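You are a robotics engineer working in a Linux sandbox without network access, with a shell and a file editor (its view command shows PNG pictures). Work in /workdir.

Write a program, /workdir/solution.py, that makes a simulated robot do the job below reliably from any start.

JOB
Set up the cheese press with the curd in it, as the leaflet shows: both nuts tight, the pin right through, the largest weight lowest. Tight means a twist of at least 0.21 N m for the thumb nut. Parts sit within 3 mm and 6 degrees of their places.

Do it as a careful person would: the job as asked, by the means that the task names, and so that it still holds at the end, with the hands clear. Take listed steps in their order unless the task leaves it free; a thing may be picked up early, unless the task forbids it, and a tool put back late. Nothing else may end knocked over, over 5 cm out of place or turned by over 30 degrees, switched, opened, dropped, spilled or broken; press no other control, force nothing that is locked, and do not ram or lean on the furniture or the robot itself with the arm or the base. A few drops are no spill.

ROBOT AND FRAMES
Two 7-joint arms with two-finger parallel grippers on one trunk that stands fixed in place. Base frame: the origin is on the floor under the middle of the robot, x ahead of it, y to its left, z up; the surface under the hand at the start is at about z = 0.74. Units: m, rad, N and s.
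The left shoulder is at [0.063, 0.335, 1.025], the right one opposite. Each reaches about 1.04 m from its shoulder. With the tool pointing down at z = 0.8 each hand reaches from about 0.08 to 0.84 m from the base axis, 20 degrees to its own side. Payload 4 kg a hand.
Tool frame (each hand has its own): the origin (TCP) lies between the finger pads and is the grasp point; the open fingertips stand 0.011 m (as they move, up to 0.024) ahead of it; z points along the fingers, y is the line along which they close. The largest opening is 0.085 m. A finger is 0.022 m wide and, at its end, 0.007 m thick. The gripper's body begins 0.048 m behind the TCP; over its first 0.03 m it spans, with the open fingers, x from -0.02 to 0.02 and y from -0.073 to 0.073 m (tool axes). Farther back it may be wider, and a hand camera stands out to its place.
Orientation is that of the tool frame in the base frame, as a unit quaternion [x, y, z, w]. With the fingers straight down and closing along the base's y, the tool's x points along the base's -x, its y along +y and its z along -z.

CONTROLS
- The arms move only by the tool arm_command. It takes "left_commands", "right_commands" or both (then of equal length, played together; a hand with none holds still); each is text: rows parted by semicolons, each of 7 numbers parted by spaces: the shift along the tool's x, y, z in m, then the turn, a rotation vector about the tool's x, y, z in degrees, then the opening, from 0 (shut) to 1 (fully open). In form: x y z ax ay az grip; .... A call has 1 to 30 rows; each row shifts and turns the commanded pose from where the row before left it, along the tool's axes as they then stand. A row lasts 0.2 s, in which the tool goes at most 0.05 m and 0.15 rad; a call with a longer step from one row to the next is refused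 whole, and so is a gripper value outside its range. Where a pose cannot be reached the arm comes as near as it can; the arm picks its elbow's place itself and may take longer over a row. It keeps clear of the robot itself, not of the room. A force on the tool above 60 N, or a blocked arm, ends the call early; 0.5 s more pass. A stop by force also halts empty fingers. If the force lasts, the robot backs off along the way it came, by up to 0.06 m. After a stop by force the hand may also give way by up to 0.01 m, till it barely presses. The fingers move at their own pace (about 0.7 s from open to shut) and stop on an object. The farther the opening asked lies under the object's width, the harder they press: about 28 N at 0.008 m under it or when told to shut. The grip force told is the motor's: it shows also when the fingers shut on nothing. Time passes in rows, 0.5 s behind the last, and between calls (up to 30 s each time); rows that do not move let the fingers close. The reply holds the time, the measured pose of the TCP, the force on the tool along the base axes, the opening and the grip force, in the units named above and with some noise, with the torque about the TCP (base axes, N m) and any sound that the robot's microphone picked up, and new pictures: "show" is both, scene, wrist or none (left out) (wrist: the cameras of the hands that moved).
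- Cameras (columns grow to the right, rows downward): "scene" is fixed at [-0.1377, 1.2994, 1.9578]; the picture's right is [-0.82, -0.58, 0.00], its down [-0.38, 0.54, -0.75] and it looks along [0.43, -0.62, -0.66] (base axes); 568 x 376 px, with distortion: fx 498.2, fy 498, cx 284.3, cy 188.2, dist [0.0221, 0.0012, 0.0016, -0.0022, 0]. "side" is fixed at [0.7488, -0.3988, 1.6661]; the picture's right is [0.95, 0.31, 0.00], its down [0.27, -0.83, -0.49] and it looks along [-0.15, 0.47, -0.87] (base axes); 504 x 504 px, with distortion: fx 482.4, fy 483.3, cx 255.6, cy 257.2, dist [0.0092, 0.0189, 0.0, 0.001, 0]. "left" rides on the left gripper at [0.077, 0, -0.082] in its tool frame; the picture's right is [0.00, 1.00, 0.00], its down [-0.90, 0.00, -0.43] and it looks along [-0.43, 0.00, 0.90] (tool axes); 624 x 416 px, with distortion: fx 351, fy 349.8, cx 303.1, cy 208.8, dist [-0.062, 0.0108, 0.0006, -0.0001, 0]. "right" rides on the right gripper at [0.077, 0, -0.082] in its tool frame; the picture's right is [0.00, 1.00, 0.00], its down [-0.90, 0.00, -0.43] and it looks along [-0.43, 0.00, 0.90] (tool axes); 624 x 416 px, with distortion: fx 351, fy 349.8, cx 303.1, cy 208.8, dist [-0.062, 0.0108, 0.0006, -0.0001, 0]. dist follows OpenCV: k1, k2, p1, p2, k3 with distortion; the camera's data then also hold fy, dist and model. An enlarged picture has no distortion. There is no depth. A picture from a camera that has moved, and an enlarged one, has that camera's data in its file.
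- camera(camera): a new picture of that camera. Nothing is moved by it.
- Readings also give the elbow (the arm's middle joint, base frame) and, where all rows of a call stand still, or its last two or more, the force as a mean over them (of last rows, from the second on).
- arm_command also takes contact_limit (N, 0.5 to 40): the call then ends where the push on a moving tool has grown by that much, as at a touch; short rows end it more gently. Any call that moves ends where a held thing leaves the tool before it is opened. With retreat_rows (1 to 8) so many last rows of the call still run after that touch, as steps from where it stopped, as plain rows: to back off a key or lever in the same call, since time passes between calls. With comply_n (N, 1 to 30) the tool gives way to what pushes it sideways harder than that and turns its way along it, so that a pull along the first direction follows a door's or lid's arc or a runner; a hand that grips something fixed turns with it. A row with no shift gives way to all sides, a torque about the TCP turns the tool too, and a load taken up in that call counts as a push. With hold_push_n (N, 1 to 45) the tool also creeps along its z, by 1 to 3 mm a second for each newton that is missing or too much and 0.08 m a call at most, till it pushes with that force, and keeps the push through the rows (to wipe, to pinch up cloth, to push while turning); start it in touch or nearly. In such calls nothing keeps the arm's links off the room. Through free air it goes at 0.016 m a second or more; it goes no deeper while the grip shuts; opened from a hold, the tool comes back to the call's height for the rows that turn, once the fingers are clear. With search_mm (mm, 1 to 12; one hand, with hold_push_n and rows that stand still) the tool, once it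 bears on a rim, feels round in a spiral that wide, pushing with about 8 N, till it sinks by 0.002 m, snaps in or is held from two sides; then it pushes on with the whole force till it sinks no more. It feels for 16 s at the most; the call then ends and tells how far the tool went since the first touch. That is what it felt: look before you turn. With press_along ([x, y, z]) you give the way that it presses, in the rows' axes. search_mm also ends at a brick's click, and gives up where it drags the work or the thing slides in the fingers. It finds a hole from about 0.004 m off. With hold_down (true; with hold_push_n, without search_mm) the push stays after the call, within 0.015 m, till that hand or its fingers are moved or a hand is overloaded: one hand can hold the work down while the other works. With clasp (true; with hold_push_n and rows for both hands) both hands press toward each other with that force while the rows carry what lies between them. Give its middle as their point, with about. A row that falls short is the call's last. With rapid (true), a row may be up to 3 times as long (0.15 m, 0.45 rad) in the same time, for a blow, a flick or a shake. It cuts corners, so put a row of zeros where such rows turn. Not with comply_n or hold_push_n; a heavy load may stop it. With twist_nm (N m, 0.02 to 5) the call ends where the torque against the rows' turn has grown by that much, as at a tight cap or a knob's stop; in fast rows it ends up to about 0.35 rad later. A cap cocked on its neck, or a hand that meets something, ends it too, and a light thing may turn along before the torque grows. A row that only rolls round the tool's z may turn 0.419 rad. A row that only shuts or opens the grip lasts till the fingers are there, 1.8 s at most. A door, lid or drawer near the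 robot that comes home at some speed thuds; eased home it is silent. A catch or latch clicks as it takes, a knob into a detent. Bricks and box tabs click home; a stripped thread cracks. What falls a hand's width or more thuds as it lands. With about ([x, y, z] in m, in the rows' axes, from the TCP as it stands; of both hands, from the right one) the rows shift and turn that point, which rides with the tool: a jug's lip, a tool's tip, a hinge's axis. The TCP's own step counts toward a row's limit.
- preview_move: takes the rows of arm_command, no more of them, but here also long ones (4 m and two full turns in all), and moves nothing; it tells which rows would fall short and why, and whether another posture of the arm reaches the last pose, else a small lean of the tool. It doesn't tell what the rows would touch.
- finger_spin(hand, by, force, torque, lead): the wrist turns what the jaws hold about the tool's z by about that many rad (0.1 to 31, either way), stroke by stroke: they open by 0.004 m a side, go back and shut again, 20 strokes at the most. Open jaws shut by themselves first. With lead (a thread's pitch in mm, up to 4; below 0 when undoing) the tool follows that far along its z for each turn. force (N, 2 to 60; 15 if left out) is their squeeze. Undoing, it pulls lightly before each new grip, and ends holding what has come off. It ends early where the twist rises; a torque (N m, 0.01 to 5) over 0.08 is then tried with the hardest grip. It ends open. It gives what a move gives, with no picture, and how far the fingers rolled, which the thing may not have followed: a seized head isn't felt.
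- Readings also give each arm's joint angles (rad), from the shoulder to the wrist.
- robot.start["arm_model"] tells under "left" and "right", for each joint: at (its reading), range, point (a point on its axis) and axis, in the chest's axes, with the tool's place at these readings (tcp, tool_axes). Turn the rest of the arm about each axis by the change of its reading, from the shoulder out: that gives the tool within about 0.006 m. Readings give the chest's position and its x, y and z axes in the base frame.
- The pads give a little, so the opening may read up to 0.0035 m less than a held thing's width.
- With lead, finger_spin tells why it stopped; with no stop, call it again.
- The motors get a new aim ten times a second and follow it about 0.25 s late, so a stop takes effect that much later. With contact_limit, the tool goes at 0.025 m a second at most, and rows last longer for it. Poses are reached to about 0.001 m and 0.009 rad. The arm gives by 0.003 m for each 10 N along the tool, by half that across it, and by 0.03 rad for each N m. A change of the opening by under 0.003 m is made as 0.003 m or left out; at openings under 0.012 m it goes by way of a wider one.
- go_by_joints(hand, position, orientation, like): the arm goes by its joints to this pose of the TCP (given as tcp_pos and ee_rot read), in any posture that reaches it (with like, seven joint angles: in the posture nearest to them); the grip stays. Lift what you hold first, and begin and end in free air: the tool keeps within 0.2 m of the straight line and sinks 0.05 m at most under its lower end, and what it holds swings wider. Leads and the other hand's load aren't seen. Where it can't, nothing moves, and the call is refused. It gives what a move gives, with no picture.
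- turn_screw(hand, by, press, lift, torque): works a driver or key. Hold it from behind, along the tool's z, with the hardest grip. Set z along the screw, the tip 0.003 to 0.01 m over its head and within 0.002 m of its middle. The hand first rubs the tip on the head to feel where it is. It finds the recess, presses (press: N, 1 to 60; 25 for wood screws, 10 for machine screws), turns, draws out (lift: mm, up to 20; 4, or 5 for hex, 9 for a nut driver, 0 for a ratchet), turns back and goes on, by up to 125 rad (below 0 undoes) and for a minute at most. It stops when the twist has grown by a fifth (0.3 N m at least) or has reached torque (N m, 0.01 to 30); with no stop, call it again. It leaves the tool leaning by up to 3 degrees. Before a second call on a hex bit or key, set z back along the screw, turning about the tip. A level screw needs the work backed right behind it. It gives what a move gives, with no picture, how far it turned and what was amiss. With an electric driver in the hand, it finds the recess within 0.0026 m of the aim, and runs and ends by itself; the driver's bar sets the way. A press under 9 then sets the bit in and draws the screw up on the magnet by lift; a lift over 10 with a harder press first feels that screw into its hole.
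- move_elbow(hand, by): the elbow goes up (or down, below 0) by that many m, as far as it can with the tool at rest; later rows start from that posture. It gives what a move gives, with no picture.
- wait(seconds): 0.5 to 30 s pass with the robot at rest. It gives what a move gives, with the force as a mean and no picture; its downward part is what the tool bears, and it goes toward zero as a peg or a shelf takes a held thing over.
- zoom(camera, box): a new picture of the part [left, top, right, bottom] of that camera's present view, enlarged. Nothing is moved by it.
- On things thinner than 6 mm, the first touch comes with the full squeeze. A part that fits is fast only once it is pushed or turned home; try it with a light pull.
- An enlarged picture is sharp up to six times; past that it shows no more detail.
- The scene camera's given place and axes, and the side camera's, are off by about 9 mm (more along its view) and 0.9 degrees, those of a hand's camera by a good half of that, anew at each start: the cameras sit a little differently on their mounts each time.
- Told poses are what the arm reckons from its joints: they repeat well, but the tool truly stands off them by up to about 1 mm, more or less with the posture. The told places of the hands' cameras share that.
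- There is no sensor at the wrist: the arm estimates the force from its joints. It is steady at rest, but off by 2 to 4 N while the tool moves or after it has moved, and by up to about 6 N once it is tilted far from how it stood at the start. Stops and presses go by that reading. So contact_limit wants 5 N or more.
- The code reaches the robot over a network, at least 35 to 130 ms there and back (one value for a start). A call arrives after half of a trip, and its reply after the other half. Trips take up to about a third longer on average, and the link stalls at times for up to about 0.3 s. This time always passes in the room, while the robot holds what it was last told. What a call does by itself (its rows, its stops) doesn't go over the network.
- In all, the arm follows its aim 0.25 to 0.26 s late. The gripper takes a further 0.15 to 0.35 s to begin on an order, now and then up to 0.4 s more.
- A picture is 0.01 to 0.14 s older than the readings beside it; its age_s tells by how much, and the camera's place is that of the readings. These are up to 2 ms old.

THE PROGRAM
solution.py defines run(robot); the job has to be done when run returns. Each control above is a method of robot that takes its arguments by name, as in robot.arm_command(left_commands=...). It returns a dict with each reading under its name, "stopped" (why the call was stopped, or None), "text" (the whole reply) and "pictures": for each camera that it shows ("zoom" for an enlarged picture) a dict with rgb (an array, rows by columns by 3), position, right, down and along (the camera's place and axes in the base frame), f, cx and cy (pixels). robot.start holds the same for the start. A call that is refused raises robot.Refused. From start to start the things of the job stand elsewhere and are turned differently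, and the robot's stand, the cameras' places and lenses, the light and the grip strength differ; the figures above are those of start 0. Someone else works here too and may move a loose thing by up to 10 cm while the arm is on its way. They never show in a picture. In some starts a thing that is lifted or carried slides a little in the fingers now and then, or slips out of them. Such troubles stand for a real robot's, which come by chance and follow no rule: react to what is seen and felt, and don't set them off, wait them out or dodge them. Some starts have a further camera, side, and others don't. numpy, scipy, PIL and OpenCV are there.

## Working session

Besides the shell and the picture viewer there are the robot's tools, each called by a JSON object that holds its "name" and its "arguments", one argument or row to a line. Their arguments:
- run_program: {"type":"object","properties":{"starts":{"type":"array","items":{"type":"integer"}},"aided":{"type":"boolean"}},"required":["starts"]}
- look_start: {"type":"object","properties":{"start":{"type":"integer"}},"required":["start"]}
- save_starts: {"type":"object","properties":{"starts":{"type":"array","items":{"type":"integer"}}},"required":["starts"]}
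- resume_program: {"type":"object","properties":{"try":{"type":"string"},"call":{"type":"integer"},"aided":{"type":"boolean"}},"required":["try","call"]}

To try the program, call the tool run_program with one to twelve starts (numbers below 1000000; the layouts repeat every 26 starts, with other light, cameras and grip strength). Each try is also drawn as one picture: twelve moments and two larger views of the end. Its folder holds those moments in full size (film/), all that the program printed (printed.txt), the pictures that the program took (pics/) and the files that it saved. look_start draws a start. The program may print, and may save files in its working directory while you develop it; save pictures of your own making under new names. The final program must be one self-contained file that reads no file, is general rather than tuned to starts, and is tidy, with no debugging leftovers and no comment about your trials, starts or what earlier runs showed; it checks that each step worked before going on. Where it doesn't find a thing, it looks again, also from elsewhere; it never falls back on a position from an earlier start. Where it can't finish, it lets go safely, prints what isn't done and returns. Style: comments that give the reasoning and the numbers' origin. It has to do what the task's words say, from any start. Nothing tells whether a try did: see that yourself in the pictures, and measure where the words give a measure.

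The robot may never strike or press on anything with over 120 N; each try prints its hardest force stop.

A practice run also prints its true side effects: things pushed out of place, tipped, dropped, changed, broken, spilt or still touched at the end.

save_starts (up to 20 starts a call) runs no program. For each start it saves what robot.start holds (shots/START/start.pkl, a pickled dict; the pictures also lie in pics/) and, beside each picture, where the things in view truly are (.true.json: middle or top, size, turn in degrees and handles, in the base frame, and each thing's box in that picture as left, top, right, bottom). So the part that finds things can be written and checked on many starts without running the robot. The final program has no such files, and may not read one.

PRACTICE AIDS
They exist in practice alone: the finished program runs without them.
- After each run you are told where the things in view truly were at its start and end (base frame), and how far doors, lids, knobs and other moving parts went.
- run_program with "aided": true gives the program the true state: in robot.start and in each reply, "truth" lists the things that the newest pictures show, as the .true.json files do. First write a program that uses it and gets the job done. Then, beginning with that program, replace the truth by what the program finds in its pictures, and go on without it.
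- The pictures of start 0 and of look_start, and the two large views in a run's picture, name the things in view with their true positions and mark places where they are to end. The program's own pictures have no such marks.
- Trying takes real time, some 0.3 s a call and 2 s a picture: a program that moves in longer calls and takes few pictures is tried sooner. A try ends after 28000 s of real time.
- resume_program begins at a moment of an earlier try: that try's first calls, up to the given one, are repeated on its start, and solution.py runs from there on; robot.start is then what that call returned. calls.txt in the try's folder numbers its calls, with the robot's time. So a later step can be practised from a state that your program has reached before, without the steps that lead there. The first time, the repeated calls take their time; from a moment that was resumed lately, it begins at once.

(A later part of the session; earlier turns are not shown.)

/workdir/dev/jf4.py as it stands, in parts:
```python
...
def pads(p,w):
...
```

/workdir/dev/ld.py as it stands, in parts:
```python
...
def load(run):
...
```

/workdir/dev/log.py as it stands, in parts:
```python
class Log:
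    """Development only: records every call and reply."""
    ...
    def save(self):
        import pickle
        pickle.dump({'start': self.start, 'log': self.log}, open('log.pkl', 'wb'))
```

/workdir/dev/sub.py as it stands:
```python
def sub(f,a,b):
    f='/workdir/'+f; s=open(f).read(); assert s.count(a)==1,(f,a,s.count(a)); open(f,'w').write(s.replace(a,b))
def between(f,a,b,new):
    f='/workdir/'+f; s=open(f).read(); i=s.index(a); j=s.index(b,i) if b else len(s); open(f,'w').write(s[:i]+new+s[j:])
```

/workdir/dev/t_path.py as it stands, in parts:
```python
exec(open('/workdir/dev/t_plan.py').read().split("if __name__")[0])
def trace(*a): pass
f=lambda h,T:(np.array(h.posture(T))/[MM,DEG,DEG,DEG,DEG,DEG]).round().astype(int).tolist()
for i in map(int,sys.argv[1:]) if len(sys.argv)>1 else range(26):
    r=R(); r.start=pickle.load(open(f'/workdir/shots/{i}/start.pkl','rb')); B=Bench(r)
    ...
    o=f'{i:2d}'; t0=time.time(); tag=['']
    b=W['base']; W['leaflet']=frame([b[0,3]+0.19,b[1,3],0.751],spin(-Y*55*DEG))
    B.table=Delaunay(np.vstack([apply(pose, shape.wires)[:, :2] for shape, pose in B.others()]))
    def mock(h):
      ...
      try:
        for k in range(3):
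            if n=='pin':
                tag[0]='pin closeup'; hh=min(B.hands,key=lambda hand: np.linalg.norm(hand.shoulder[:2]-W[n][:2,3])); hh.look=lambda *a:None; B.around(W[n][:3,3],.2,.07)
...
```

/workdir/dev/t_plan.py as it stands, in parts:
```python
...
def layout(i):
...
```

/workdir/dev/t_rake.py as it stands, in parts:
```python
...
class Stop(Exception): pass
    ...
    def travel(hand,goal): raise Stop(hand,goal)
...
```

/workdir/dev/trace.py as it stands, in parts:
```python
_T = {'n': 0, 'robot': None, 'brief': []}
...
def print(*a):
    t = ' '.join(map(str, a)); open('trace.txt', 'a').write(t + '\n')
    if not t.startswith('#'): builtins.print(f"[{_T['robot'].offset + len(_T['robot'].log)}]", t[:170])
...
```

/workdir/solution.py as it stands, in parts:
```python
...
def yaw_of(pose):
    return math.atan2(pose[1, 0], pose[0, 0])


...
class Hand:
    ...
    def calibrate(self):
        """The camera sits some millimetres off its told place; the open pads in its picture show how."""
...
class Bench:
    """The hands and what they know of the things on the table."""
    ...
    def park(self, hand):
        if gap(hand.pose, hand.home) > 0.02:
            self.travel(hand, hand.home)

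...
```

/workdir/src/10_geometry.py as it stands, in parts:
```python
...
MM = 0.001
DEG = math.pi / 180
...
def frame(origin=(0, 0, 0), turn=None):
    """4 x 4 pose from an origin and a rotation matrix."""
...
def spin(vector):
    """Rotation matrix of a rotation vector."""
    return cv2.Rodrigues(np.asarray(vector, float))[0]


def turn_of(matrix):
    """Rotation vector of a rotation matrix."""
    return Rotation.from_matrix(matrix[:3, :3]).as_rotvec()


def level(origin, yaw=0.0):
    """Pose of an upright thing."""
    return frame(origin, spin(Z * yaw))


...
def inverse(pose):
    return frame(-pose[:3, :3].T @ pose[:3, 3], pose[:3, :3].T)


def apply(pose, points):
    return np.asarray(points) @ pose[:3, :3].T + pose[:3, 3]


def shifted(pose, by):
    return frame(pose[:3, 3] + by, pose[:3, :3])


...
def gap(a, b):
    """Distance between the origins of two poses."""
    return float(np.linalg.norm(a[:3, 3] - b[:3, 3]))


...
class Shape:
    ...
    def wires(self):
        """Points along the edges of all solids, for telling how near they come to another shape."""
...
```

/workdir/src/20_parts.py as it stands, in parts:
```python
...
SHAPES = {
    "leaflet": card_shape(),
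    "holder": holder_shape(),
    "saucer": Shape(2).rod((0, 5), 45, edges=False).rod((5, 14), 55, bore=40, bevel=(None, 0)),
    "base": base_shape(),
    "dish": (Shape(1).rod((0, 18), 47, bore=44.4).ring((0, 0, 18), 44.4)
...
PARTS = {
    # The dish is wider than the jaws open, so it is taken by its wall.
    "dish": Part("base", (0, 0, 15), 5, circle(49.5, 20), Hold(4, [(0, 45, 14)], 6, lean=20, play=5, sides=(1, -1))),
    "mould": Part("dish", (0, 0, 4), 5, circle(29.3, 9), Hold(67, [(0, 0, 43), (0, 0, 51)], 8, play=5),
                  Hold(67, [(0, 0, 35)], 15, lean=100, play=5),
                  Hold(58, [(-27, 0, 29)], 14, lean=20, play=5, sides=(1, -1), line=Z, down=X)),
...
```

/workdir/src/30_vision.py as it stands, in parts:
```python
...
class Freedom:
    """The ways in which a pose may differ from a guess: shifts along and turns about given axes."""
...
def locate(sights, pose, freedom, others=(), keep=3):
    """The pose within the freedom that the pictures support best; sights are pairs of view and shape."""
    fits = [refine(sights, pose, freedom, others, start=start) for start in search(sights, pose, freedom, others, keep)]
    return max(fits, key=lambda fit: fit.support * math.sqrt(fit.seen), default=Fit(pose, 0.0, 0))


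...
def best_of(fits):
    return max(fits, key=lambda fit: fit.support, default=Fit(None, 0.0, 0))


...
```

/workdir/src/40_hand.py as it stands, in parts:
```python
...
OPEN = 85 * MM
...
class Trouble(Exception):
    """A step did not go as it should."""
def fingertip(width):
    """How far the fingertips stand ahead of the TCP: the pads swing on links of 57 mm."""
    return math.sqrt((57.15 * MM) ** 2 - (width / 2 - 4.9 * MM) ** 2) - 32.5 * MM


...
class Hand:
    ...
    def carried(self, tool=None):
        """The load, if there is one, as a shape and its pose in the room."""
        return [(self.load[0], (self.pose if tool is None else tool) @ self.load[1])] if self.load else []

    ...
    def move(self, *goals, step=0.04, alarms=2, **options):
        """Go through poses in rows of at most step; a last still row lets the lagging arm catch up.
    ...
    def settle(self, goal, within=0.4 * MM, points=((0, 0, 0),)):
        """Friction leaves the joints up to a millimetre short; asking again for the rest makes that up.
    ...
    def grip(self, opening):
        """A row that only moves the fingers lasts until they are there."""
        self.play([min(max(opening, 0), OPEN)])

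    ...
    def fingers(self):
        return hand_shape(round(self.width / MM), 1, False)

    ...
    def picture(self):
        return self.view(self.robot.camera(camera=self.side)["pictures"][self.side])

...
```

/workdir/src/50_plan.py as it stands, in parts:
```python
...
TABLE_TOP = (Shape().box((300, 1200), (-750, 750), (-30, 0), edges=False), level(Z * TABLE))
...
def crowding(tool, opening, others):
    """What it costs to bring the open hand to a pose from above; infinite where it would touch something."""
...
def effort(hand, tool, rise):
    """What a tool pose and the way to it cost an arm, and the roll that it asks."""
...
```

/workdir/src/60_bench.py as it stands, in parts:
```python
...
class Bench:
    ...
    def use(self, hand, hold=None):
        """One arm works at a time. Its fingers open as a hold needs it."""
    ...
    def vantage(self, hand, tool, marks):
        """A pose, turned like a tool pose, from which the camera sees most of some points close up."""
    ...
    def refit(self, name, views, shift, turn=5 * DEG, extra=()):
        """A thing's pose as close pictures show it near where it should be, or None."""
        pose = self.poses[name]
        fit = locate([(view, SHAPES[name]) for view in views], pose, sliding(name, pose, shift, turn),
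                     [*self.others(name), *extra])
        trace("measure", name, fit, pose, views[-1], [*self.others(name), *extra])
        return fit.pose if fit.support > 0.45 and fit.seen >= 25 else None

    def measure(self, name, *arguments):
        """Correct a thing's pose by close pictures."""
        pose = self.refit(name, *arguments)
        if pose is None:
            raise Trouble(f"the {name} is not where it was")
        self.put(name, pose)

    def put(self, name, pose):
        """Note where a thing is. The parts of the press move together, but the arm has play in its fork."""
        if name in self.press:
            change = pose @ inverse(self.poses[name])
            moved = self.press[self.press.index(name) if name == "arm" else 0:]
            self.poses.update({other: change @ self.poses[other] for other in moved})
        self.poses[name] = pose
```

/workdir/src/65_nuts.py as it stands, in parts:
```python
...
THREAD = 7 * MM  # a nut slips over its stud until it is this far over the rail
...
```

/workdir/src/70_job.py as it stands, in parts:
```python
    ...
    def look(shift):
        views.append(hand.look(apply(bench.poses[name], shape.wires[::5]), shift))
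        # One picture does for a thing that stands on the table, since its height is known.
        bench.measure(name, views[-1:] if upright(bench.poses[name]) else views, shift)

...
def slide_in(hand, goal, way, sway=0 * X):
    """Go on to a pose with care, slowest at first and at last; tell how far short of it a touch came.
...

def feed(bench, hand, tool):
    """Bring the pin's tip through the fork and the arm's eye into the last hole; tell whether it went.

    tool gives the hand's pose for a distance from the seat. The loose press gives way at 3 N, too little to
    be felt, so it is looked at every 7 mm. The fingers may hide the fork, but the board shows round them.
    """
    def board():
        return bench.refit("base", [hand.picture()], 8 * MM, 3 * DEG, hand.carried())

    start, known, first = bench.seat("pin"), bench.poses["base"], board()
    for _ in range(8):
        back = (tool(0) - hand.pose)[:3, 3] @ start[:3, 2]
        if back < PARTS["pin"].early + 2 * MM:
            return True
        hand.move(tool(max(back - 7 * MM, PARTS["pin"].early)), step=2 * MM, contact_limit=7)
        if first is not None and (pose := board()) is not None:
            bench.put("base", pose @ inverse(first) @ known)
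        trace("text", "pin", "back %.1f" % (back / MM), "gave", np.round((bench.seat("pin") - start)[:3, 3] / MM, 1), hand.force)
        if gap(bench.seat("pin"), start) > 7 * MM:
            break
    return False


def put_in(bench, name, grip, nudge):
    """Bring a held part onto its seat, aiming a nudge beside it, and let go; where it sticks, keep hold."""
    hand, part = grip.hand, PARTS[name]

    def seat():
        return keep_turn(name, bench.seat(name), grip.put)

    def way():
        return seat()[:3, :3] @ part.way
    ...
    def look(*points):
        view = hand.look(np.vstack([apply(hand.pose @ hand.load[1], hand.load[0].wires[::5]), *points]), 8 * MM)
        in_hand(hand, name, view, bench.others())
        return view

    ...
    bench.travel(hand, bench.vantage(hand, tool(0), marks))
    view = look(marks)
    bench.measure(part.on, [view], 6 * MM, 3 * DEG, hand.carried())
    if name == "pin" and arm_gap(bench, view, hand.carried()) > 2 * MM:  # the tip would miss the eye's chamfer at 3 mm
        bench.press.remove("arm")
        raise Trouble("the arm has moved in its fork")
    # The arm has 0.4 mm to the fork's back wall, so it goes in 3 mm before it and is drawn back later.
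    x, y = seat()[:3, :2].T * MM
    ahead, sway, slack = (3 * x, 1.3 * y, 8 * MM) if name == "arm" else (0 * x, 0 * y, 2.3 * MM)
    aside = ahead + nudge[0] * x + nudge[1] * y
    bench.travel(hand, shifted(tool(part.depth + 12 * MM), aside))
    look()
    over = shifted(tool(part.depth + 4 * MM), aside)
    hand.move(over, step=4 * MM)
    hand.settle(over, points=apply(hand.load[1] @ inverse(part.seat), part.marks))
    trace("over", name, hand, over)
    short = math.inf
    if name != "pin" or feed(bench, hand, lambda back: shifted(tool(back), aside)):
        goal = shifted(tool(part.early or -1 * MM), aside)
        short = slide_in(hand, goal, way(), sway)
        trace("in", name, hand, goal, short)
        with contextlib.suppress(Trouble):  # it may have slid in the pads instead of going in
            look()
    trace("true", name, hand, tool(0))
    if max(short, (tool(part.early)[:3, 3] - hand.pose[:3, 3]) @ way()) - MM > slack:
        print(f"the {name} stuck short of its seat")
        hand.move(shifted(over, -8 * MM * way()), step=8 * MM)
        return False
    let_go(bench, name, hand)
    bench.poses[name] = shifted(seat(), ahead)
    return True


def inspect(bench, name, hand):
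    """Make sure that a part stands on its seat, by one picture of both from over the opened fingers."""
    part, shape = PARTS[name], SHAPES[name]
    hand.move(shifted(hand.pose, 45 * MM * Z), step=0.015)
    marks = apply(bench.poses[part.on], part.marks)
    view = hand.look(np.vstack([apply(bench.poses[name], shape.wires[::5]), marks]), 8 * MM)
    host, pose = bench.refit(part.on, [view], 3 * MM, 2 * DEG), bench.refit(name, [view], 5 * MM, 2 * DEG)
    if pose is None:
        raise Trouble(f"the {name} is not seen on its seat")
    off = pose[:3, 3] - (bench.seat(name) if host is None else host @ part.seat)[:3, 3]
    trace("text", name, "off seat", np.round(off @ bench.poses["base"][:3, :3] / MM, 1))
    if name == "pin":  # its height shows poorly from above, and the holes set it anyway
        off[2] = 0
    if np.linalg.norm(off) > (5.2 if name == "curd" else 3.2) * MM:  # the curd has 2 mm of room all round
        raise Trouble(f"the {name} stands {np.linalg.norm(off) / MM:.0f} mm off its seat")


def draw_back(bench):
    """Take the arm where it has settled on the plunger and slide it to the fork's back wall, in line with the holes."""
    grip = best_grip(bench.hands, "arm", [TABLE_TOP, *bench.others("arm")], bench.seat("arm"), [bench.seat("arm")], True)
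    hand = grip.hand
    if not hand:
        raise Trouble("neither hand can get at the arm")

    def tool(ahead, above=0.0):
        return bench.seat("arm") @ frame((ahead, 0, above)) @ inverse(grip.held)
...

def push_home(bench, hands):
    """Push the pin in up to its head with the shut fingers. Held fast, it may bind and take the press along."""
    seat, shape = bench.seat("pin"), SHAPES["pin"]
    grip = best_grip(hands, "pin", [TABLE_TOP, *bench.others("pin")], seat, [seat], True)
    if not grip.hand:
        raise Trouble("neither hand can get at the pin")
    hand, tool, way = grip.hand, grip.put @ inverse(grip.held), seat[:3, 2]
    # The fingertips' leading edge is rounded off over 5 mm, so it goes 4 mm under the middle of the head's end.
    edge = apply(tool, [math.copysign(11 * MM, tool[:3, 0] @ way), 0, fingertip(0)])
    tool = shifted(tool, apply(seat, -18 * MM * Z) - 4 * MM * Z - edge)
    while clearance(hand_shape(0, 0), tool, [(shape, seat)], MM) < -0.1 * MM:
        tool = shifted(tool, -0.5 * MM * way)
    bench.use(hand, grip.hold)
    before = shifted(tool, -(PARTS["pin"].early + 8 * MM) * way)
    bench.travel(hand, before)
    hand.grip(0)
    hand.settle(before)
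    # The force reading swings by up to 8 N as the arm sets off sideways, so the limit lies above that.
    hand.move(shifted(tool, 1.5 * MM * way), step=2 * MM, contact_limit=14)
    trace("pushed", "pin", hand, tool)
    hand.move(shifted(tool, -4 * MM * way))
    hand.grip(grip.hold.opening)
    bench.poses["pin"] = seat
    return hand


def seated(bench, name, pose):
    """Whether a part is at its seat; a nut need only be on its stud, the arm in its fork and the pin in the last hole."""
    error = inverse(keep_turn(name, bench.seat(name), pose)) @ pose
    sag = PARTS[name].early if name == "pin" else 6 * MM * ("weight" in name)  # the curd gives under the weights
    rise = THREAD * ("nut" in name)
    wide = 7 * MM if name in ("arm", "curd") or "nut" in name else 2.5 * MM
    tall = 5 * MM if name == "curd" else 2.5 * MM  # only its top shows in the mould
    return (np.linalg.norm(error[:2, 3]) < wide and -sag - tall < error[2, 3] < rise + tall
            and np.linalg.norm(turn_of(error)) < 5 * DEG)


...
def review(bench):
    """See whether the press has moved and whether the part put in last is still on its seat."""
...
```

```bash
cd /workdir && python - <<'P'
exec(open('dev/sub.py').read())
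f='src/70_job.py'
between(f,'def feed(bench, hand, tool):','def put_in(','''def feed(bench, hand, tool):
    """Bring the pin's tip through the fork and the arm's eye into the last hole, as far as it goes.

    tool gives the hand's pose for a distance from the seat. The loose press gives way at 3 N, too little to
    be felt, so it is looked at every 7 mm. The fingers may hide the fork, but the board shows round them.
    """
    def board():
        return bench.refit("base", [hand.picture()], 8 * MM, 3 * DEG, hand.carried())

    start, known, first = bench.seat("pin"), bench.poses["base"], board()
    for _ in range(8):
        back, given = (tool(0) - hand.pose)[:3, 3] @ start[:3, 2], gap(bench.seat("pin"), start)
        trace("text", "pin", "back %.1f" % (back / MM), "gave", np.round((bench.seat("pin") - start)[:3, 3] / MM, 1), hand.force)
        # The tip meets the last hole 19 mm before the seat; if it binds there, it can be pressed on later.
        if back < PARTS["pin"].early + MM or given > (2.5 if back < 20 * MM else 7) * MM:
            break
        hand.move(tool(max(back - 7 * MM, PARTS["pin"].early - MM)), step=2 * MM, contact_limit=7)
        if first is not None and (pose := board()) is not None:
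            bench.put("base", pose @ inverse(first) @ known)


''')
sub(f,'''    ahead, sway, slack = (3 * x, 1.3 * y, 8 * MM) if name == "arm" else (0 * x, 0 * y, 2.3 * MM)
''','''    ahead, sway = (3 * x, 1.3 * y) if name == "arm" else (0 * x, 0 * y)
    slack = {"arm": 9, "pin": 6}.get(name, 3.3) * MM  # these two are brought home in a later step
''')
sub(f,'''    short = math.inf
    if name != "pin" or feed(bench, hand, lambda back: shifted(tool(back), aside)):
        goal = shifted(tool(part.early or -1 * MM), aside)
        short = slide_in(hand, goal, way(), sway)
        trace("in", name, hand, goal, short)
        with contextlib.suppress(Trouble):  # it may have slid in the pads instead of going in
            look()
    trace("true", name, hand, tool(0))
    if max(short, (tool(part.early)[:3, 3] - hand.pose[:3, 3]) @ way()) - MM > slack:
''','''    short = 0.0
    if name == "pin":
        feed(bench, hand, lambda back: shifted(tool(back), aside))
    else:
        short = slide_in(hand, shifted(tool(part.early or -1 * MM), aside), way(), sway)
    with contextlib.suppress(Trouble):  # it may have slid in the pads instead of going in
        look()
    trace("true", name, hand, tool(0), short)
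    if max(short, (tool(part.early)[:3, 3] - hand.pose[:3, 3]) @ way()) > slack:
''')
between(f,'def inspect(bench, name, hand):','def draw_back(','''def inspect(bench, name, hand):
    """Make sure that a part stands on its seat, by one picture of both from over the opened fingers."""
    part, shape = PARTS[name], SHAPES[name]
    hand.move(shifted(hand.pose, 45 * MM * Z), step=0.015)
    marks = apply(bench.poses[part.on], part.marks)
    view = hand.look(np.vstack([apply(bench.poses[name], shape.wires[::5]), marks]), 8 * MM)
    host, pose = bench.refit(part.on, [view], 3 * MM, 2 * DEG), bench.refit(name, [view], 5 * MM, 2 * DEG)
    if pose is None:
        raise Trouble(f"the {name} is not seen on its seat")
    off = pose[:3, 3] - (bench.seat(name) if host is None else host @ part.seat)[:3, 3]
    trace("text", name, "off seat", np.round(off @ bench.poses["base"][:3, :3] / MM, 1))
    if np.linalg.norm(off) > (5.2 if name == "curd" else 3.2) * MM:  # the curd has 2 mm of room all round
        raise Trouble(f"the {name} stands {np.linalg.norm(off) / MM:.0f} mm off its seat")


''')
between(f,'def push_home(bench, hands):','def seated(','''def astride(lean, tilt, side, width, aside):
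    """The tool's pose in the seated pin's frame, with one pad before the head and the other behind the fork.

    The tool leans about the pin and tilts along it; aside moves the pads off its axis, to the upper side.
    """
    along = spin(Z * lean) @ X
    across = np.cross(Z, along)
    line, along = spin(across * tilt) @ Z, spin(across * tilt) @ along
    # The fork is 32 mm thick and the head 18 mm long. The open pads stand 5 mm clear of the fork.
    behind = 32 * MM + (width - 50 * MM) / 7 + 11 * MM * abs(tilt)
    depth = 9 * MM + 35 * MM * max(-tilt, 0)  # deep enough for the higher pad to bear
    origin = (behind - width) * Z + width / 2 * line + (depth - fingertip(width)) * along
    return frame(origin + math.copysign(aside, lean) * across, np.c_[side * across, side * line, along])


def pin_gap(bench, hand, tool):
    """How far the pin stands out of the fork. Its shaft looks the same at any depth, so all are tried."""
    points = apply(bench.seat("pin"), [-40 * MM * Z, 0 * Z, 42 * MM * Z])
    marks = apply(bench.poses["rail"], PARTS["pin"].marks)
    bench.travel(hand, bench.vantage(hand, tool, np.vstack([marks, points[0] + 5 * MM * Z])))
    view = hand.look(np.vstack([marks, points]), 12 * MM)
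    bench.measure("rail", [view], 8 * MM, 3 * DEG)
    seat = bench.seat("pin")
    down, sideways, way = seat[:3, :3].T
    free = Freedom([way * 15 * MM, sideways * MM], [sideways * 4 * DEG, down * 2 * DEG], 20 * MM * Z)
    fit = locate([(view, SHAPES["pin"])], shifted(seat, -12 * MM * way), free, bench.others("pin"), 6)
    trace("measure", "pin", fit, seat, view, bench.others("pin"))
    if fit.support < 0.4:
        raise Trouble("the pin is not seen in the fork")
    bench.poses["pin"] = fit.pose
    trace("text", "pin", "out %.1f" % ((seat - fit.pose)[:3, 3] @ way / MM))
    return (seat - fit.pose)[:3, 3] @ way


def press_home(bench):
    """Press the pin in between the pads. Pushed from one side only, one that binds takes the loose press along."""
    def tool(stance, width, aside=4 * MM):
        return bench.seat("pin") @ astride(*stance, width, aside)

    def cost(option):
        hand, stance = option
        return effort(hand, tool(stance, OPEN), 25 * MM * Z)[0] + (stance[1] / (5 * DEG)) ** 2

    def close(width, last, aside):
        """The pads swing forward as they close and would drag the head down, so the tool follows every 4 mm."""
        hand.settle(tool(stance, width, aside))
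        for hand.opening in np.arange(last, width - MM, 4 * MM)[::-1]:
            hand.move(tool(stance, hand.opening, aside))
        hand.grip(last - 8 * MM)
        trace("pressed", "pin", hand, tool(stance, last, aside))
        hand.grip(last + 10 * MM)
        hand.opening = width
        hand.move(tool(stance, width, aside))

    stances = itertools.product(np.arange(-45, 46, 7.5) * DEG, np.arange(-15, 16, 5) * DEG, (1, -1))
    others = [TABLE_TOP, *bench.others()]
    for hand, stance in sorted(itertools.product(bench.hands, stances), key=cost):
        if cost((hand, stance)) == math.inf:
            raise Trouble("neither hand can get at the pin")
        if crowding(tool(stance, OPEN), OPEN, others) < math.inf:
            break
    trace("text", "pin", hand.side, np.round(np.array(stance) / DEG))
    bench.use(hand)
    hand.grip(OPEN)
    # The tip has to pass the far pad, so for the last 10 mm the pads' edges stand 4.5 mm off the axis,
    # between the shaft's 3 mm and the head's 7.5 mm. Before that the head sags too far for so small a hold.
    for aside in (15.5 * MM, 14.3 * MM, 16.7 * MM, None):
        out = pin_gap(bench, hand, tool(stance, OPEN))
        if out < 1.5 * MM:
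            return
        if aside is None:
            raise Trouble(f"the pin still stands {out / MM:.0f} mm out")
        first = 4 * MM if out > 10 * MM else aside
        bench.travel(hand, shifted(tool(stance, OPEN, first), 30 * MM * Z))
        if hand.move(tool(stance, OPEN, first), step=4 * MM, contact_limit=9):
            raise Trouble("the fingers met something beside the pin")
        if first != aside:
            close(OPEN, 60 * MM, first)
            hand.move(tool(stance, OPEN, aside), step=6 * MM)
        close(OPEN, 50 * MM, aside)


''')
sub(f,'''    sag = PARTS[name].early if name == "pin" else 6 * MM * ("weight" in name)  # the curd gives under the weights
    rise = THREAD * ("nut" in name)
    wide = 7 * MM if name in ("arm", "curd") or "nut" in name else 2.5 * MM
    tall = 5 * MM if name == "curd" else 2.5 * MM  # only its top shows in the mould
    return (np.linalg.norm(error[:2, 3]) < wide and -sag - tall < error[2, 3] < rise + tall
            and np.linalg.norm(turn_of(error)) < 5 * DEG)
''','''    sag = 19 * MM if name == "pin" else 6 * MM * ("weight" in name)  # the curd gives under the weights
    rise = THREAD * ("nut" in name)
    wide = 7 * MM if name in ("arm", "curd", "pin") or "nut" in name else 2.5 * MM
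    tall = 5 * MM if name == "curd" else 2.5 * MM  # only its top shows in the mould
    return (np.linalg.norm(error[:2, 3]) < wide and -sag - tall < error[2, 3] < rise + tall
            and np.linalg.norm(turn_of(error)) < (9 if name == "pin" else 5) * DEG)
''')
sub(f,'''    if name == "pin":
        hand = push_home(bench, [hand] if hand else bench.hands)
    if name == "arm":
''','''    if name == "pin":
        press_home(bench)
    elif name == "arm":
''')
P
sed -n '/^def trace/,$p' dev/trace.py | head -70; python - <<'P'
s=open('/workdir/dev/t_path.py').read()
print(s[-420:])
P
```

```text
def trace(kind, name, *a):
    f1 = lambda v: '[' + ' '.join(f'{x:.1f}' for x in v) + ']'
    R = _T['robot']; pre = f"#{R.offset + len(R.log)} {kind} {name}:"
    if kind == 'step': snapshot(a[0], R, name)
    elif kind == 'text': print(pre, *a)
    elif kind == 'joints':
        h = a[0]; _, heading, lean, elbow, bend, roll = h.posture(a[1]); d = h.joints - [h.heading_sign * heading, lean, 0, elbow, 0, bend, h.roll_sign * roll]
        if abs(d).max() > 1.4 or gap(h.pose, a[1]) > 3 * MM: print(pre, h.side, f1(h.joints), f1(d), f'{gap(h.pose, a[1]) / MM:.1f}')
    elif kind == 'survey' and a[0].pose is None: print(pre, 'none')
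    elif kind == 'survey':
        f = a[0]; print(pre, f'{f.support:.2f} {f.seen}', f1(f.pose[:3, 3] / MM), f'yaw {yaw_of(f.pose) / DEG:.0f} tilt {tilt_of(f.pose) / DEG:.0f}')
    elif kind in ('measure', 'held'):
        f, guess, view, others = a[:4]; B = a[4][:3, :3].T if kind == 'held' else np.eye(3); c = SHAPES[name].middle
        print(pre, f'{f.support:.2f} {f.seen}', f1(B @ (apply(f.pose, c) - apply(guess, c)) / MM), f1(B @ turn_of(f.pose @ inverse(guess)) / DEG), f'z {f.pose[2, 3] / MM - 740:.1f} tilt {tilt_of(f.pose) / DEG:.1f}')
        im = view.rgb[:, :, ::-1].copy(); _, px, an = outline(view, SHAPES[name], f.pose, others)
        if len(px) and len(view.edgels[0]):
            off, far, _ = matches(view, px, an)
            for (x, y), d, o in zip(px, far, off):
                cv2.circle(im, (int(x * 16), int(y * 16)), 16, (0, 255, 0) if d < 4 and abs(o) < 1.5 else (255, 0, 255), -1, cv2.LINE_AA, 4)
        cv2.putText(im, f'{pre} {f.support:.2f}', (4, 16), 0, .55, (0, 0, 255), 2)
        _T['n'] += 1; cv2.imwrite(f"t{_T['n']:03d}_{R.offset + len(R.log)}_{kind}_{name.replace(' ', '')}.jpg", im)
    elif kind == 'plan':
        g = a[0]; T = g.put @ inverse(g.held); K = g.take @ inverse(g.held)
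        print(pre, g.hand.side, 'direct' if a[1] else 'relay', f'cost {g.cost:.1f} lean {math.acos(min(1, -T[2, 2])) / DEG:.0f}', 'take', f1(np.array(g.hand.posture(K))[[0,4,5]] / [MM, DEG, DEG]), 'put', f1(np.array(g.hand.posture(T))[[0,4,5]] / [MM, DEG, DEG]))
    else:
        h, goal = a[:2]
        print(pre, f"t {h.reply['time']:.0f} off", f1((h.pose - goal)[:3, 3] / MM), f1(turn_of(h.pose @ inverse(goal)) / DEG), 'F', f1(h.force), f'w {h.width / MM:.1f} sq {h.squeeze:.0f}', (h.reply['stopped'] or '')[:18], *[f'{x / MM:.1f}' for x in a[2:]])
]); B.travel(h,shifted(W[n],.025*Z)@level(0,low+span)@tool)
            for h in B.hands: h.look=lambda *a:None
            tag[0]='review'; B.around(apply(b,.03*Z),.34,.2)
        if n=='pin':
            tag[0]='push'; h.force=0; push_home(B,[h])
      except Trouble as e: o+=f'\n     {tag[0]} TROUBLE {e}'; W[n]=B.seat(n); [setattr(h,'load',None) for h in B.hands]
    print(o,'  %.0fs'%(time.time()-t0),flush=True)
```

{"name": "save_starts", "arguments": {
  "starts": [151,154,127]
}}

```text
shots/151: start.pkl, pics/000_scene.true.json, pics/000_right.true.json, pics/000_left.true.json, pics/000_side.true.json
shots/154: start.pkl, pics/000_scene.true.json, pics/000_right.true.json, pics/000_left.true.json, pics/000_side.true.json
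shots/127: start.pkl, pics/000_scene.true.json, pics/000_right.true.json, pics/000_left.true.json, pics/000_side.true.json
```

```bash
cd /workdir && python - <<'P'
exec(open('dev/sub.py').read())
f='src/70_job.py'
between(f,'    def close(width, last, aside):','    stances = ','''    def close(last, aside):
        """The pads swing forward as they close and would drag the head down, so the tool follows every 4 mm."""
        hand.settle(tool(stance, OPEN, aside))
        for width in np.arange(last, OPEN - 2 * MM, 4 * MM)[::-1]:
            hand.opening = width
            hand.move(tool(stance, width, aside))
        hand.grip(last - 8 * MM)
        trace("pressed", "pin", hand, tool(stance, last, aside))
        hand.grip(last + 10 * MM)
        hand.opening = OPEN
        hand.move(tool(stance, OPEN, aside))

''')
sub(f,'close(OPEN, 60 * MM, first)','close(60 * MM, first)')
sub(f,'close(OPEN, 50 * MM, aside)','close(50 * MM, aside)')
s=open('dev/t_path.py').read()
s=s.replace("tag[0]='push'; h.force=0; push_home(B,[h])","""tag[0]='push'; outs=[15*MM,0]
            def pin_gap(bench,hand,tool):
                global o
                points = apply(bench.seat("pin"), [-40 * MM * Z, 0 * Z, 42 * MM * Z]); marks = apply(bench.poses["rail"], PARTS["pin"].marks)
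                bench.travel(hand, bench.vantage(hand, tool, np.vstack([marks, points[0] + 5 * MM * Z])))
                return outs.pop(0)
            press_home(B)""").replace("def trace(*a): pass","def trace(*a):\n    global o\n    if a[:2]==('text','pin'): o+=f' {a[2:]}'").replace("b[0,3]+0.19","b[0,3]+0.14")
s=s.replace("      try:\n        for k in range(3):","      if ONLY and n!='pin':\n        if 'weight' not in n: W[n]=B.seat(n)\n        continue\n      try:\n        for k in range(0 if ONLY else 3):").replace("f=lambda h,T","import os; ONLY=os.environ.get('ONLY'); DX=float(os.environ.get('DX',0))\nf=lambda h,T").replace("    B.table=","    W['base']=shifted(b,DX*X)\n    B.table=")
open('dev/t_path.py','w').write(s)
P
ONLY=1 python dev/t_path.py; ONLY=1 DX=0.02 python dev/t_path.py 0 3 7 8 10 13 17 20 21 24
```

```text
 0 ('left', array([  0., -10., -57.]))   0s
 1 ('left', array([  0., -10.,  57.]))   0s
 2 ('left', array([  0., -10.,  57.]))   0s
 3 ('left', array([  0., -10.,  57.]))   0s
 4 ('left', array([  0., -10.,  57.]))   0s
 5 ('left', array([  0., -10.,  57.]))   0s
 6 ('left', array([  0., -10.,  57.]))   0s
 7 ('right', array([ 0., 10., 57.]))   0s
 8 ('left', array([  0., -10.,  57.]))   0s
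 9 ('left', array([  0., -10.,  57.]))   0s
10 ('left', array([  0., -10.,  57.]))   0s
11 ('left', array([  0., -10.,  57.]))   1s
12 ('left', array([  0., -10.,  57.]))   0s
13 ('left', array([  0., -10.,  57.]))   0s
14 ('left', array([  0., -10.,  57.]))   1s
15 ('left', array([  0., -10.,  57.]))   1s
16 ('left', array([  0., -10.,  57.]))   0s
17 ('left', array([  0., -10., -57.]))   0s
18 ('left', array([  0., -10.,  57.]))   0s
19 ('left', array([  0., -10.,  57.]))   0s
20 ('left', array([  0., -10.,  57.]))   0s
21 ('left', array([  0., -10.,  57.]))   0s
22 ('left', array([  0., -10., -57.]))   0s
23 ('left', array([  0., -10., -57.]))   0s
24 ('right', array([ -7.,  10., -57.]))
     push right 3/6 [736, 13, 69, 0, 101, -88] z 0.99
     push right 3/7 [736, 13, 69, 0, 101, -87] z 0.99   0s
25 ('left', array([  0., -10.,  57.]))   0s
 0 ('left', array([  0., -10., -57.]))   0s
 3 ('left', array([  0., -10.,  57.]))   0s
 7 ('right', array([ -7.,  10., -57.]))   0s
 8 ('left', array([  0., -10.,  57.]))   0s
10 ('left', array([  0., -10.,  57.]))   0s
13 ('left', array([  0., -10.,  57.]))   0s
17 ('left', array([  0., -10., -57.]))   0s
20 ('left', array([  0., -10.,  57.]))   0s
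21 ('left', array([  0., -10.,  57.]))   0s
24
     push TROUBLE neither hand can get at the pin   0s
```

```bash
cd /workdir && python - <<'P'
exec(open('dev/sub.py').read())
f='src/70_job.py'
sub(f,'''    others = [TABLE_TOP, *bench.others()]
    for hand, stance in''','''    others = [TABLE_TOP, *bench.others("pin")]
    for hand, stance in''')
sub(f,'''    origin = (behind - width) * Z + width / 2 * line + (depth - fingertip(width)) * along
''','''    span = width * math.cos(tilt) if tilt > 0 else width / math.cos(tilt)  # to the far pad's tip, or to its face
    origin = (behind - span) * Z + width / 2 * line + (depth - fingertip(width)) * along
''')
sub(f,'np.arange(-15, 16, 5) * DEG, (1, -1))','np.arange(-20, 21, 5) * DEG, (1, -1))')
P
ONLY=1 python dev/t_path.py; ONLY=1 DX=0.02 python dev/t_path.py 0 3 7 8 10 13 17 20 21 24
cat > dev/x_pin3.py <<'P'
def run(robot):
    import pickle
    START, W = pickle.load(open('/workdir/dev/pin3.pkl', 'rb'))
    robot = _T['robot'] = Log(robot)
    try:
        st = pickle.load(open(f'/workdir/shots/{START}/start.pkl', 'rb'))
        robot.start = {**st, **{k: v for k, v in robot.start.items() if k != 'pictures'}}
        robot.start['pictures'] = {s: robot.camera(camera=s)['pictures'][s] for s in ('left', 'right')}
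        bench = Bench(robot); bench.poses = W
        bench.table = Delaunay(np.vstack([apply(pose, shape.wires)[:, :2] for shape, pose in bench.others()]))
        for n in PARTS:
            W[n] = bench.seat(n)
            if n == 'pin': break
            bench.press.append(n)
        for hand in bench.hands:
            hand.hold = PARTS['pin'].holds[0]
            if gap(hand.pose, hand.home) > 0.05:
                hand.move(shifted(hand.pose, 0.1 * Z)); bench.park(hand)
            print('calibrated', hand.calibrate())
        review(bench); W['pin'] = bench.seat('pin')
        print('base', W['base'][:3, 3], yaw_of(W['base']) / DEG)
        trace('step', 'pin', bench)
        press_home(bench)
        review(bench)
        print('base', W['base'][:3, 3], yaw_of(W['base']) / DEG)
    except Trouble as e:
        print('GAVE UP', e)
    finally:
        robot.save()
P
cat > dev/mk3.py <<'P'
exec(open('/workdir/dev/t_plan.py').read().split("if __name__")[0])
i=int(sys.argv[1]); W=layout(i); b=W['base']; W['leaflet']=frame([b[0,3]+0.15,b[1,3],0.751],spin(-Y*55*DEG))
pickle.dump((i,W),open('/workdir/dev/pin3.pkl','wb')); print(list(W))
P
python dev/mk3.py 151; dev/build.sh dev/log.py dev/trace.py dev/x_job.py dev/x_pin3.py; tail -5 solution.py
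```

```text
 0 ('left', array([ 0.,  0., 57.]))   0s
 1 ('left', array([ 0.,  0., 57.]))   0s
 2 ('left', array([ 0.,  0., 57.]))   0s
 3 ('left', array([ 7.,  0., 57.]))   0s
 4 ('left', array([ 0.,  0., 57.]))   0s
 5 ('left', array([ 0.,  0., 57.]))   0s
 6 ('left', array([ 0.,  0., 57.]))   0s
 7 ('right', array([-15.,   5., -57.]))   0s
 8 ('left', array([ -7.,   0., -57.]))   0s
 9 ('left', array([ 0.,  0., 57.]))   0s
10 ('left', array([ 0.,  0., 57.]))   0s
11 ('left', array([ 0.,  0., 57.]))   0s
12 ('left', array([ 0.,  0., 57.]))   0s
13 ('left', array([ -7.,   0., -57.]))   0s
14 ('left', array([ 0.,  0., 57.]))   0s
15 ('left', array([ 0.,  0., 57.]))   0s
16 ('left', array([ 0.,  0., 57.]))   0s
17 ('left', array([ -7.,   0., -57.]))   0s
18 ('left', array([ 0.,  0., 57.]))   0s
19 ('left', array([ 0.,  0., 57.]))   0s
20 ('left', array([ 0.,  0., 57.]))   0s
21 ('left', array([ 0.,  0., 57.]))   0s
22 ('left', array([  0.,   0., -57.]))   0s
23 ('left', array([  0.,   0., -57.]))   0s
24 ('right', array([ -7.,  10., -57.]))
     push right 3/6 [735, 13, 67, 3, 99, -88] z 0.99
     push right 3/7 [735, 13, 68, 1, 100, -87] z 0.99   0s
25 ('left', array([ 0.,  0., 57.]))   0s
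 0 ('left', array([ 0.,  0., 57.]))   0s
 3 ('left', array([ 7., -5., 57.]))   0s
 7 ('right', array([-22.,   5., -57.]))   0s
 8 ('left', array([ 0., -5., 57.]))   0s
10 ('left', array([ -7.,   0., -57.]))   0s
13 ('left', array([ 0., -5., 57.]))   0s
17 ('left', array([-15.,   0., -57.]))   0s
20 ('left', array([ -7.,   0., -57.]))   0s
21 ('left', array([ 0., -5., 57.]))   1s
24 ('right', array([ -7.,  15., -57.]))   0s
['mould', 'follower', 'dish', 'curd', 'first nut', 'rail', 'base', 'arm', 'second nut', 'plunger', 'middle weight', 'pin', 'small weight', 'large weight', 'leaflet']
2222 solution.py
        print('base', W['base'][:3, 3], yaw_of(W['base']) / DEG)
    except Trouble as e:
        print('GAVE UP', e)
    finally:
        robot.save()
```

{"name": "resume_program", "arguments": {
  "try": "055_start151",
  "call": 511
}}

```text
start 151: the program ran to its end; ended at 1127 s after 54 calls; force stops 0; side effects: none; picture: runs/057_start151/film.png
truly, at the start (base frame, m): cheese press base middle [0.721, 0.107, 0.812], turned -98.0 degrees; whey dish middle [0.601, 0.407, 0.749], turned 69.0 degrees; cheese mould middle [0.596, 0.526, 0.769], turned -165.0 degrees; round of curd middle [0.743, 0.359, 0.766], turned -100.0 degrees; wooden follower middle [0.732, 0.487, 0.754], turned -90.0 degrees; head rail middle [0.52, 0.195, 0.772], turned 85.0 degrees; press plunger middle [0.657, -0.106, 0.771], turned 33.0 degrees; press arm middle [0.594, 0.106, 0.769], turned -86.0 degrees; pivot pin middle [0.658, -0.17, 0.747], turned -11.0 degrees; large iron weight middle [0.721, -0.388, 0.746], turned 105.0 degrees; middle iron weight middle [0.597, -0.148, 0.746], turned -13.0 degrees; small iron weight middle [0.579, -0.216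, 0.746], turned 55.0 degrees; thumb nut middle [0.492, 0.352, 0.747], turned -14.0 degrees; thumb nut middle [0.472, -0.022, 0.747], turned 51.0 degrees
truly, at the end (base frame, m): cheese press base middle [0.72, 0.108, 0.812], turned -98.0 degrees; whey dish middle [0.723, 0.128, 0.764], turned 45.0 degrees; cheese mould middle [0.724, 0.127, 0.788], turned 156.0 degrees; round of curd middle [0.725, 0.126, 0.785], turned -125.0 degrees; wooden follower middle [0.724, 0.128, 0.82], turned -94.0 degrees; head rail middle [0.727, 0.154, 0.887], turned -98.0 degrees; press plunger middle [0.724, 0.127, 0.865], turned 56.0 degrees; press arm middle [0.72, 0.108, 0.924], turned -99.0 degrees; pivot pin middle [0.736, 0.243, 0.908], turned -99.0 degrees; large iron weight middle [0.721, -0.388, 0.746], turned 105.0 degrees; middle iron weight middle [0.597, -0.148, 0.746], turned -13.0 degrees; small iron weight middle [0.579, -0.216, 0.746], turned 55.0 degrees; thumb nut middle [0.733, 0.191, 0.876], turned -63.0 degrees; thumb nut middle [0.714, 0.065, 0.876], turned 51.0 degrees; curd saucer middle [0.743, 0.359, 0.747], turned -100.0 degrees; leaflet middle [0.981, 0.182, 0.873], turned -102.0 degrees
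[7] calibrated True
[10] calibrated True
[16] base [0.72327029 0.12539061 0.74      ] -98.78243513672237
[54] base [0.72273889 0.12631499 0.74      ] -98.44962332970455
```

```bash
cd /workdir && cat runs/057*/trace.txt; cat dev/tg.py; python - <<'P'
import cv2,glob,numpy as np
fs=sorted(glob.glob('runs/057*/t*_measure_pin.jpg'))
cv2.imwrite('dev/v.png',np.hstack([cv2.resize(cv2.imread(f),(624,416)) for f in fs]))
P
```

```text
calibrated True
calibrated True
#16 measure base: 0.81 1574 [-0.8 -1.4 0.0] [0.0 0.0 -0.8] z 0.0 tilt 0.0
base [0.72327029 0.12539061 0.74      ] -98.78243513672237
#16 text pin: left [ 0.  0. 57.]
#19 measure rail: 0.89 301 [0.1 -0.7 0.0] [0.0 0.0 -0.0] z 115.0 tilt 0.0
#19 measure pin: 0.56 271 [-20.7 3.8 -0.7] [-0.6 -4.0 -3.2] z 166.6 tilt 86.0
#19 text pin: out 21.0
#31 pressed pin: t 1092 off [1.0 -0.3 0.1] [0.0 0.0 0.3] F [2.6 1.1 3.4] w 60.0 sq 42 
#44 pressed pin: t 1113 off [-0.3 -0.4 1.3] [0.2 0.3 0.3] F [2.5 0.9 4.0] w 49.9 sq 32 
#48 measure rail: 0.80 334 [-0.8 1.1 0.0] [0.0 0.0 0.1] z 115.0 tilt 0.0
#48 measure pin: 0.58 234 [-0.3 0.1 -0.6] [-0.5 -3.1 -0.7] z 166.9 tilt 86.8
#48 text pin: out 0.3
#54 measure base: 0.80 1570 [0.3 0.5 0.0] [0.0 0.0 0.3] z 0.0 tilt 0.0
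base [0.72273889 0.12631499 0.74      ] -98.44962332970455
import sys,glob,cv2,numpy as np
run=glob.glob(f'/workdir/runs/{sys.argv[1]}*')[0]
fs=[]
for a in sys.argv[2:]:
    fs+=sorted(glob.glob(f'{run}/t{int(a):03d}_*.jpg')) if a.isdigit() else sorted(glob.glob(f'{run}/{a}'))
ims=[cv2.resize(cv2.imread(f),(624,416),interpolation=cv2.INTER_AREA) for f in fs]
cols=2 if len(ims)<=4 else 3
if cols==3: ims=[cv2.resize(i,(500,333),interpolation=cv2.INTER_AREA) for i in ims]
cols=min(cols,len(ims))
while len(ims)%cols: ims.append(np.zeros_like(ims[0]))
cv2.imwrite('/workdir/dev/v.png',np.vstack([np.hstack(ims[i:i+cols]) for i in range(0,len(ims),cols)])); print([f.split('/')[-1] for f in fs])
```

View /workdir/dev/v.png

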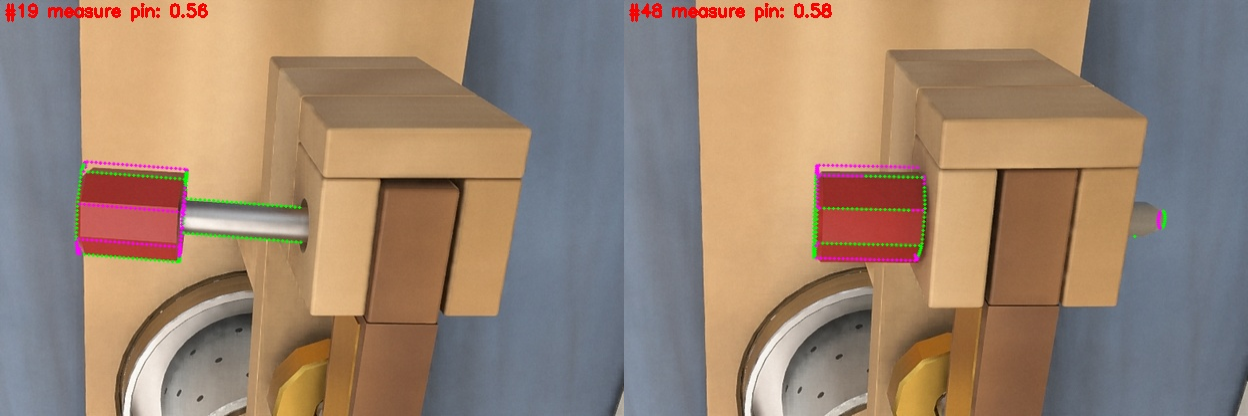

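```bash
cd /workdir && sed -n '/^def search/,/^def refine/p' src/30_vision.py && python - <<'P'
exec(open('dev/sub.py').read())
f='src/70_job.py'
sub(f,'''    fit = locate([(view, SHAPES["pin"])], shifted(seat, -12 * MM * way), free, bench.others("pin"), 6)
''','''    guesses = [seat @ level(-12 * MM * Z, roll * DEG) for roll in (-15, 0, 15)]  # its head has eight flats
    fit = best_of(locate([(view, SHAPES["pin"])], guess, free, bench.others("pin"), 6) for guess in guesses)
''')
sub(f,'''        if aside is None:
            raise Trouble(f"the pin still stands {out / MM:.0f} mm out")
''','''        if aside is None or out > 26 * MM:  # the jaws open no wider
            raise Trouble(f"the pin stands {out / MM:.0f} mm out")
''')
P
sed -n '/^def best_of/,$p' src/30_vision.py; sed -n '/^def level/,/^def /p' src/10_geometry.py
cat > dev/t_replay.py <<'P'
import os,sys,pickle,time
run_=sys.argv[1]; L=pickle.load(open(f'/workdir/runs/{run_}/log.pkl','rb'))
os.makedirs('/tmp/rp',exist_ok=True); os.chdir('/tmp/rp')
exec(open('/workdir/solution.py').read())
class Fake:
    Refused=type('Refused',(Exception,),{}); start=L['start']; k=0
    def __getattr__(s,name):
        def call(**kw):
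            n,_,r=L['log'][s.k]; s.k+=1; assert n==name,(s.k,n,name)
            r=dict(r)
            if r.get('pictures'): r['pictures']={c:{k:(v if k!='rgb' else cv2.imdecode(v,1)) for k,v in p.items()} for c,p in r['pictures'].items()}
            return r
        return call
t=time.time(); run(Fake()); print(time.time()-t)
P
dev/build.sh dev/log.py dev/trace.py dev/x_job.py dev/x_pin3.py; python dev/t_replay.py 057_start151
```

```text
def search(sights, pose, freedom, others=(), keep=3):
    """Try a grid over the whole freedom and return the few amounts of it that lie best on the pictures' edges."""
    outlines = [(view, *outline(view, shape, pose, others)) for view, shape in sights]
    share = min(1.0, 260 / max(1, sum(len(points) for _, points, _, _ in outlines)))  # a sample of the points will do
    data = []
    for view, points, pixels, angles in outlines:
        pick = np.linspace(0, len(points) - 1, int(len(points) * share)).astype(int)
        if len(pick):
            bins = np.rint(angles[pick] * View.BINS / math.pi).astype(int) % View.BINS
            data.append((view, pixels[pick], bins, freedom.flow(view, pose, points[pick])))
    if not data:
        return []
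    reach = np.sqrt(np.mean(np.concatenate([(flow ** 2).sum(1) for *_, flow in data]), 0))

    def scores(amounts, tolerance):
        total = np.zeros(len(amounts))
        for view, pixels, bins, flow in data:
            u, v = (np.clip(np.rint(pixels[:, k] + amounts @ flow[:, k].T), 0, view.size[k] - 1).astype(np.int32)
                    for k in (0, 1))
            total += np.maximum(1 - view.distances[bins, v, u] / tolerance, 0).sum(1)
        return total

    def grid(axes):
        return np.stack(np.meshgrid(*axes, indexing="ij"), -1).reshape(-1, len(axes))

    step = 1.5
    while np.prod(2 * np.ceil(reach / step) + 1) > 12000:
        step *= 1.15
    amounts = grid([np.linspace(-1, 1, 2 * int(math.ceil(r / step)) + 1) for r in reach])
    score = scores(amounts, 1.5 + step)
    found = []
    for _ in range(4 * keep):
        best, size = amounts[np.argmax(score)], step
        score[(np.abs((amounts - best) * reach) < 1.6 * step).all(1)] = -1
        while size > 0.8:
            size /= 1.6
            near = best + grid([[0, -1, 1]] * len(reach)) * size / np.maximum(reach, size)
            best = near[np.argmax(scores(near, 1.5 + size))]
        found.append(best)
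    found = np.array(found)
    return found[np.argsort(-scores(found, 2.0))[:keep]]


def matches(view, pixels, angles):
    """Offsets along the normals to the nearest edges that run the same way, and the distances to them."""
    far, index = view.tree.query(view.key(pixels, angles))
    normals = np.c_[np.cos(angles), np.sin(angles)]
    return ((view.edgels[0][index] - pixels) * normals).sum(1), far, normals


Fit = collections.namedtuple("Fit", "pose support seen")


def refine(sights, pose, freedom, others=(), tolerances=(4, 3, 2, 1.5, 1.2, 1.2), start=0.0):
def best_of(fits):
    return max(fits, key=lambda fit: fit.support, default=Fit(None, 0.0, 0))


def red_spot(views):
    """Where on the table the pin's head is. Nothing else has more red in it than green and blue together."""
    places = []
    for view in views:
        red, green, blue = cv2.split(cv2.GaussianBlur(view.rgb.astype(np.float32), (0, 0), 1.2))
        _, _, stats, centres = cv2.connectedComponentsWithStats((red > 1.05 * (green + blue + 20)).astype(np.uint8))
        places += [(size, view.onto(centre[None], TABLE + 12 * MM)[0]) for size, centre in zip(stats[1:, 4], centres[1:])]
    # The leaflet shows it too, but smaller and in a different place from each eye.
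    return max((place for size, place in places if size > 15), default=None,
               key=lambda place: sum(size for size, other in places if np.linalg.norm(other - place) < 0.02))


def votes(views, shape, rest, area, any_turn, count):
    """Poses within an area of the table for which the most edges vote.

    rest is the thing's pose as it lies anywhere. Every piece of edge in a picture is taken in turn
    for every level edge of the shape, which gives the thing's turn and place.
    """
    cell, turns = 3 * MM, 1 if any_turn else 120
    rest = shifted(rest, -apply(rest, shape.middle) * [1, 1, 0])
    eye = apply(inverse(rest), Z * (TABLE + 0.44))
    points, tangents = shape.edges(eye)
    keep = ~shape.hides(eye, points, 0.35 * MM) & (np.abs(tangents @ rest[2, :3]) < 0.5)
    points, tangents = apply(rest, points[keep]), tangents[keep] @ rest[:3, :3].T
    if any_turn:  # one point stands for each ring
        rings = np.rint(np.c_[np.hypot(points[:, 0], points[:, 1]), points[:, 2]] / (0.5 * MM))
        pick = np.unique(rings, axis=0, return_index=True)[1]
    else:
        pick = np.linspace(0, len(points) - 1, 80).astype(int)
    low = np.array(area[0])
    size = (turns, *np.ceil((area[1] - low) / cell).astype(int))
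    ballots = []
    for view in views:
        pixels, angles, _ = (values[view.edgels[2] > 9] for values in view.edgels)  # wood grain is weaker
        ahead = pixels + np.c_[-np.sin(angles), np.cos(angles)]
        for point, tangent in zip(points[pick], tangents[pick]):
            places = view.onto(pixels, point[2])
            along = view.onto(ahead, point[2]) - places
            yaws = np.arctan2(along[:, 1], along[:, 0]) - math.atan2(tangent[1], tangent[0])
            for yaw in (yaws, yaws + math.pi):
                arm = np.exp(1j * yaw) * complex(*point[:2])
                cells = np.c_[np.rint(yaw * turns / (2 * math.pi)) % turns,
                              (places[:, :2] - np.c_[arm.real, arm.imag] - low) // cell].astype(int)
                ballots.append(np.ravel_multi_index(cells[((cells >= 0) & (cells < size)).all(1)].T, size))
    tally = np.bincount(np.concatenate(ballots), minlength=np.prod(size)).reshape(size).astype(np.float32)
    tally = ndimage.gaussian_filter(tally, (0.6, 0.7, 0.7), mode=("wrap", "constant", "constant"), truncate=2)
    best, best_turn = tally.max(0), tally.argmax(0)
    peaks = np.argwhere((best == ndimage.maximum_filter(best, 7)) & (best > 0))
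    peaks = peaks[np.argsort(-best[tuple(peaks.T)])[:count]]
    return [level([*(low + (peak + 0.5) * cell), 0], best_turn[tuple(peak)] * 2 * math.pi / turns) @ rest
            for peak in peaks]
def level(origin, yaw=0.0):
    """Pose of an upright thing."""
    return frame(origin, spin(Z * yaw))


def yaw_of(pose):
2223 solution.py
[7] calibrated True
[10] calibrated True
[16] base [0.72327302 0.12538329 0.74      ] -98.77963035646043
[54] base [0.72274232 0.12630389 0.74      ] -98.4486954223734
[54] 7.262803792953491
```

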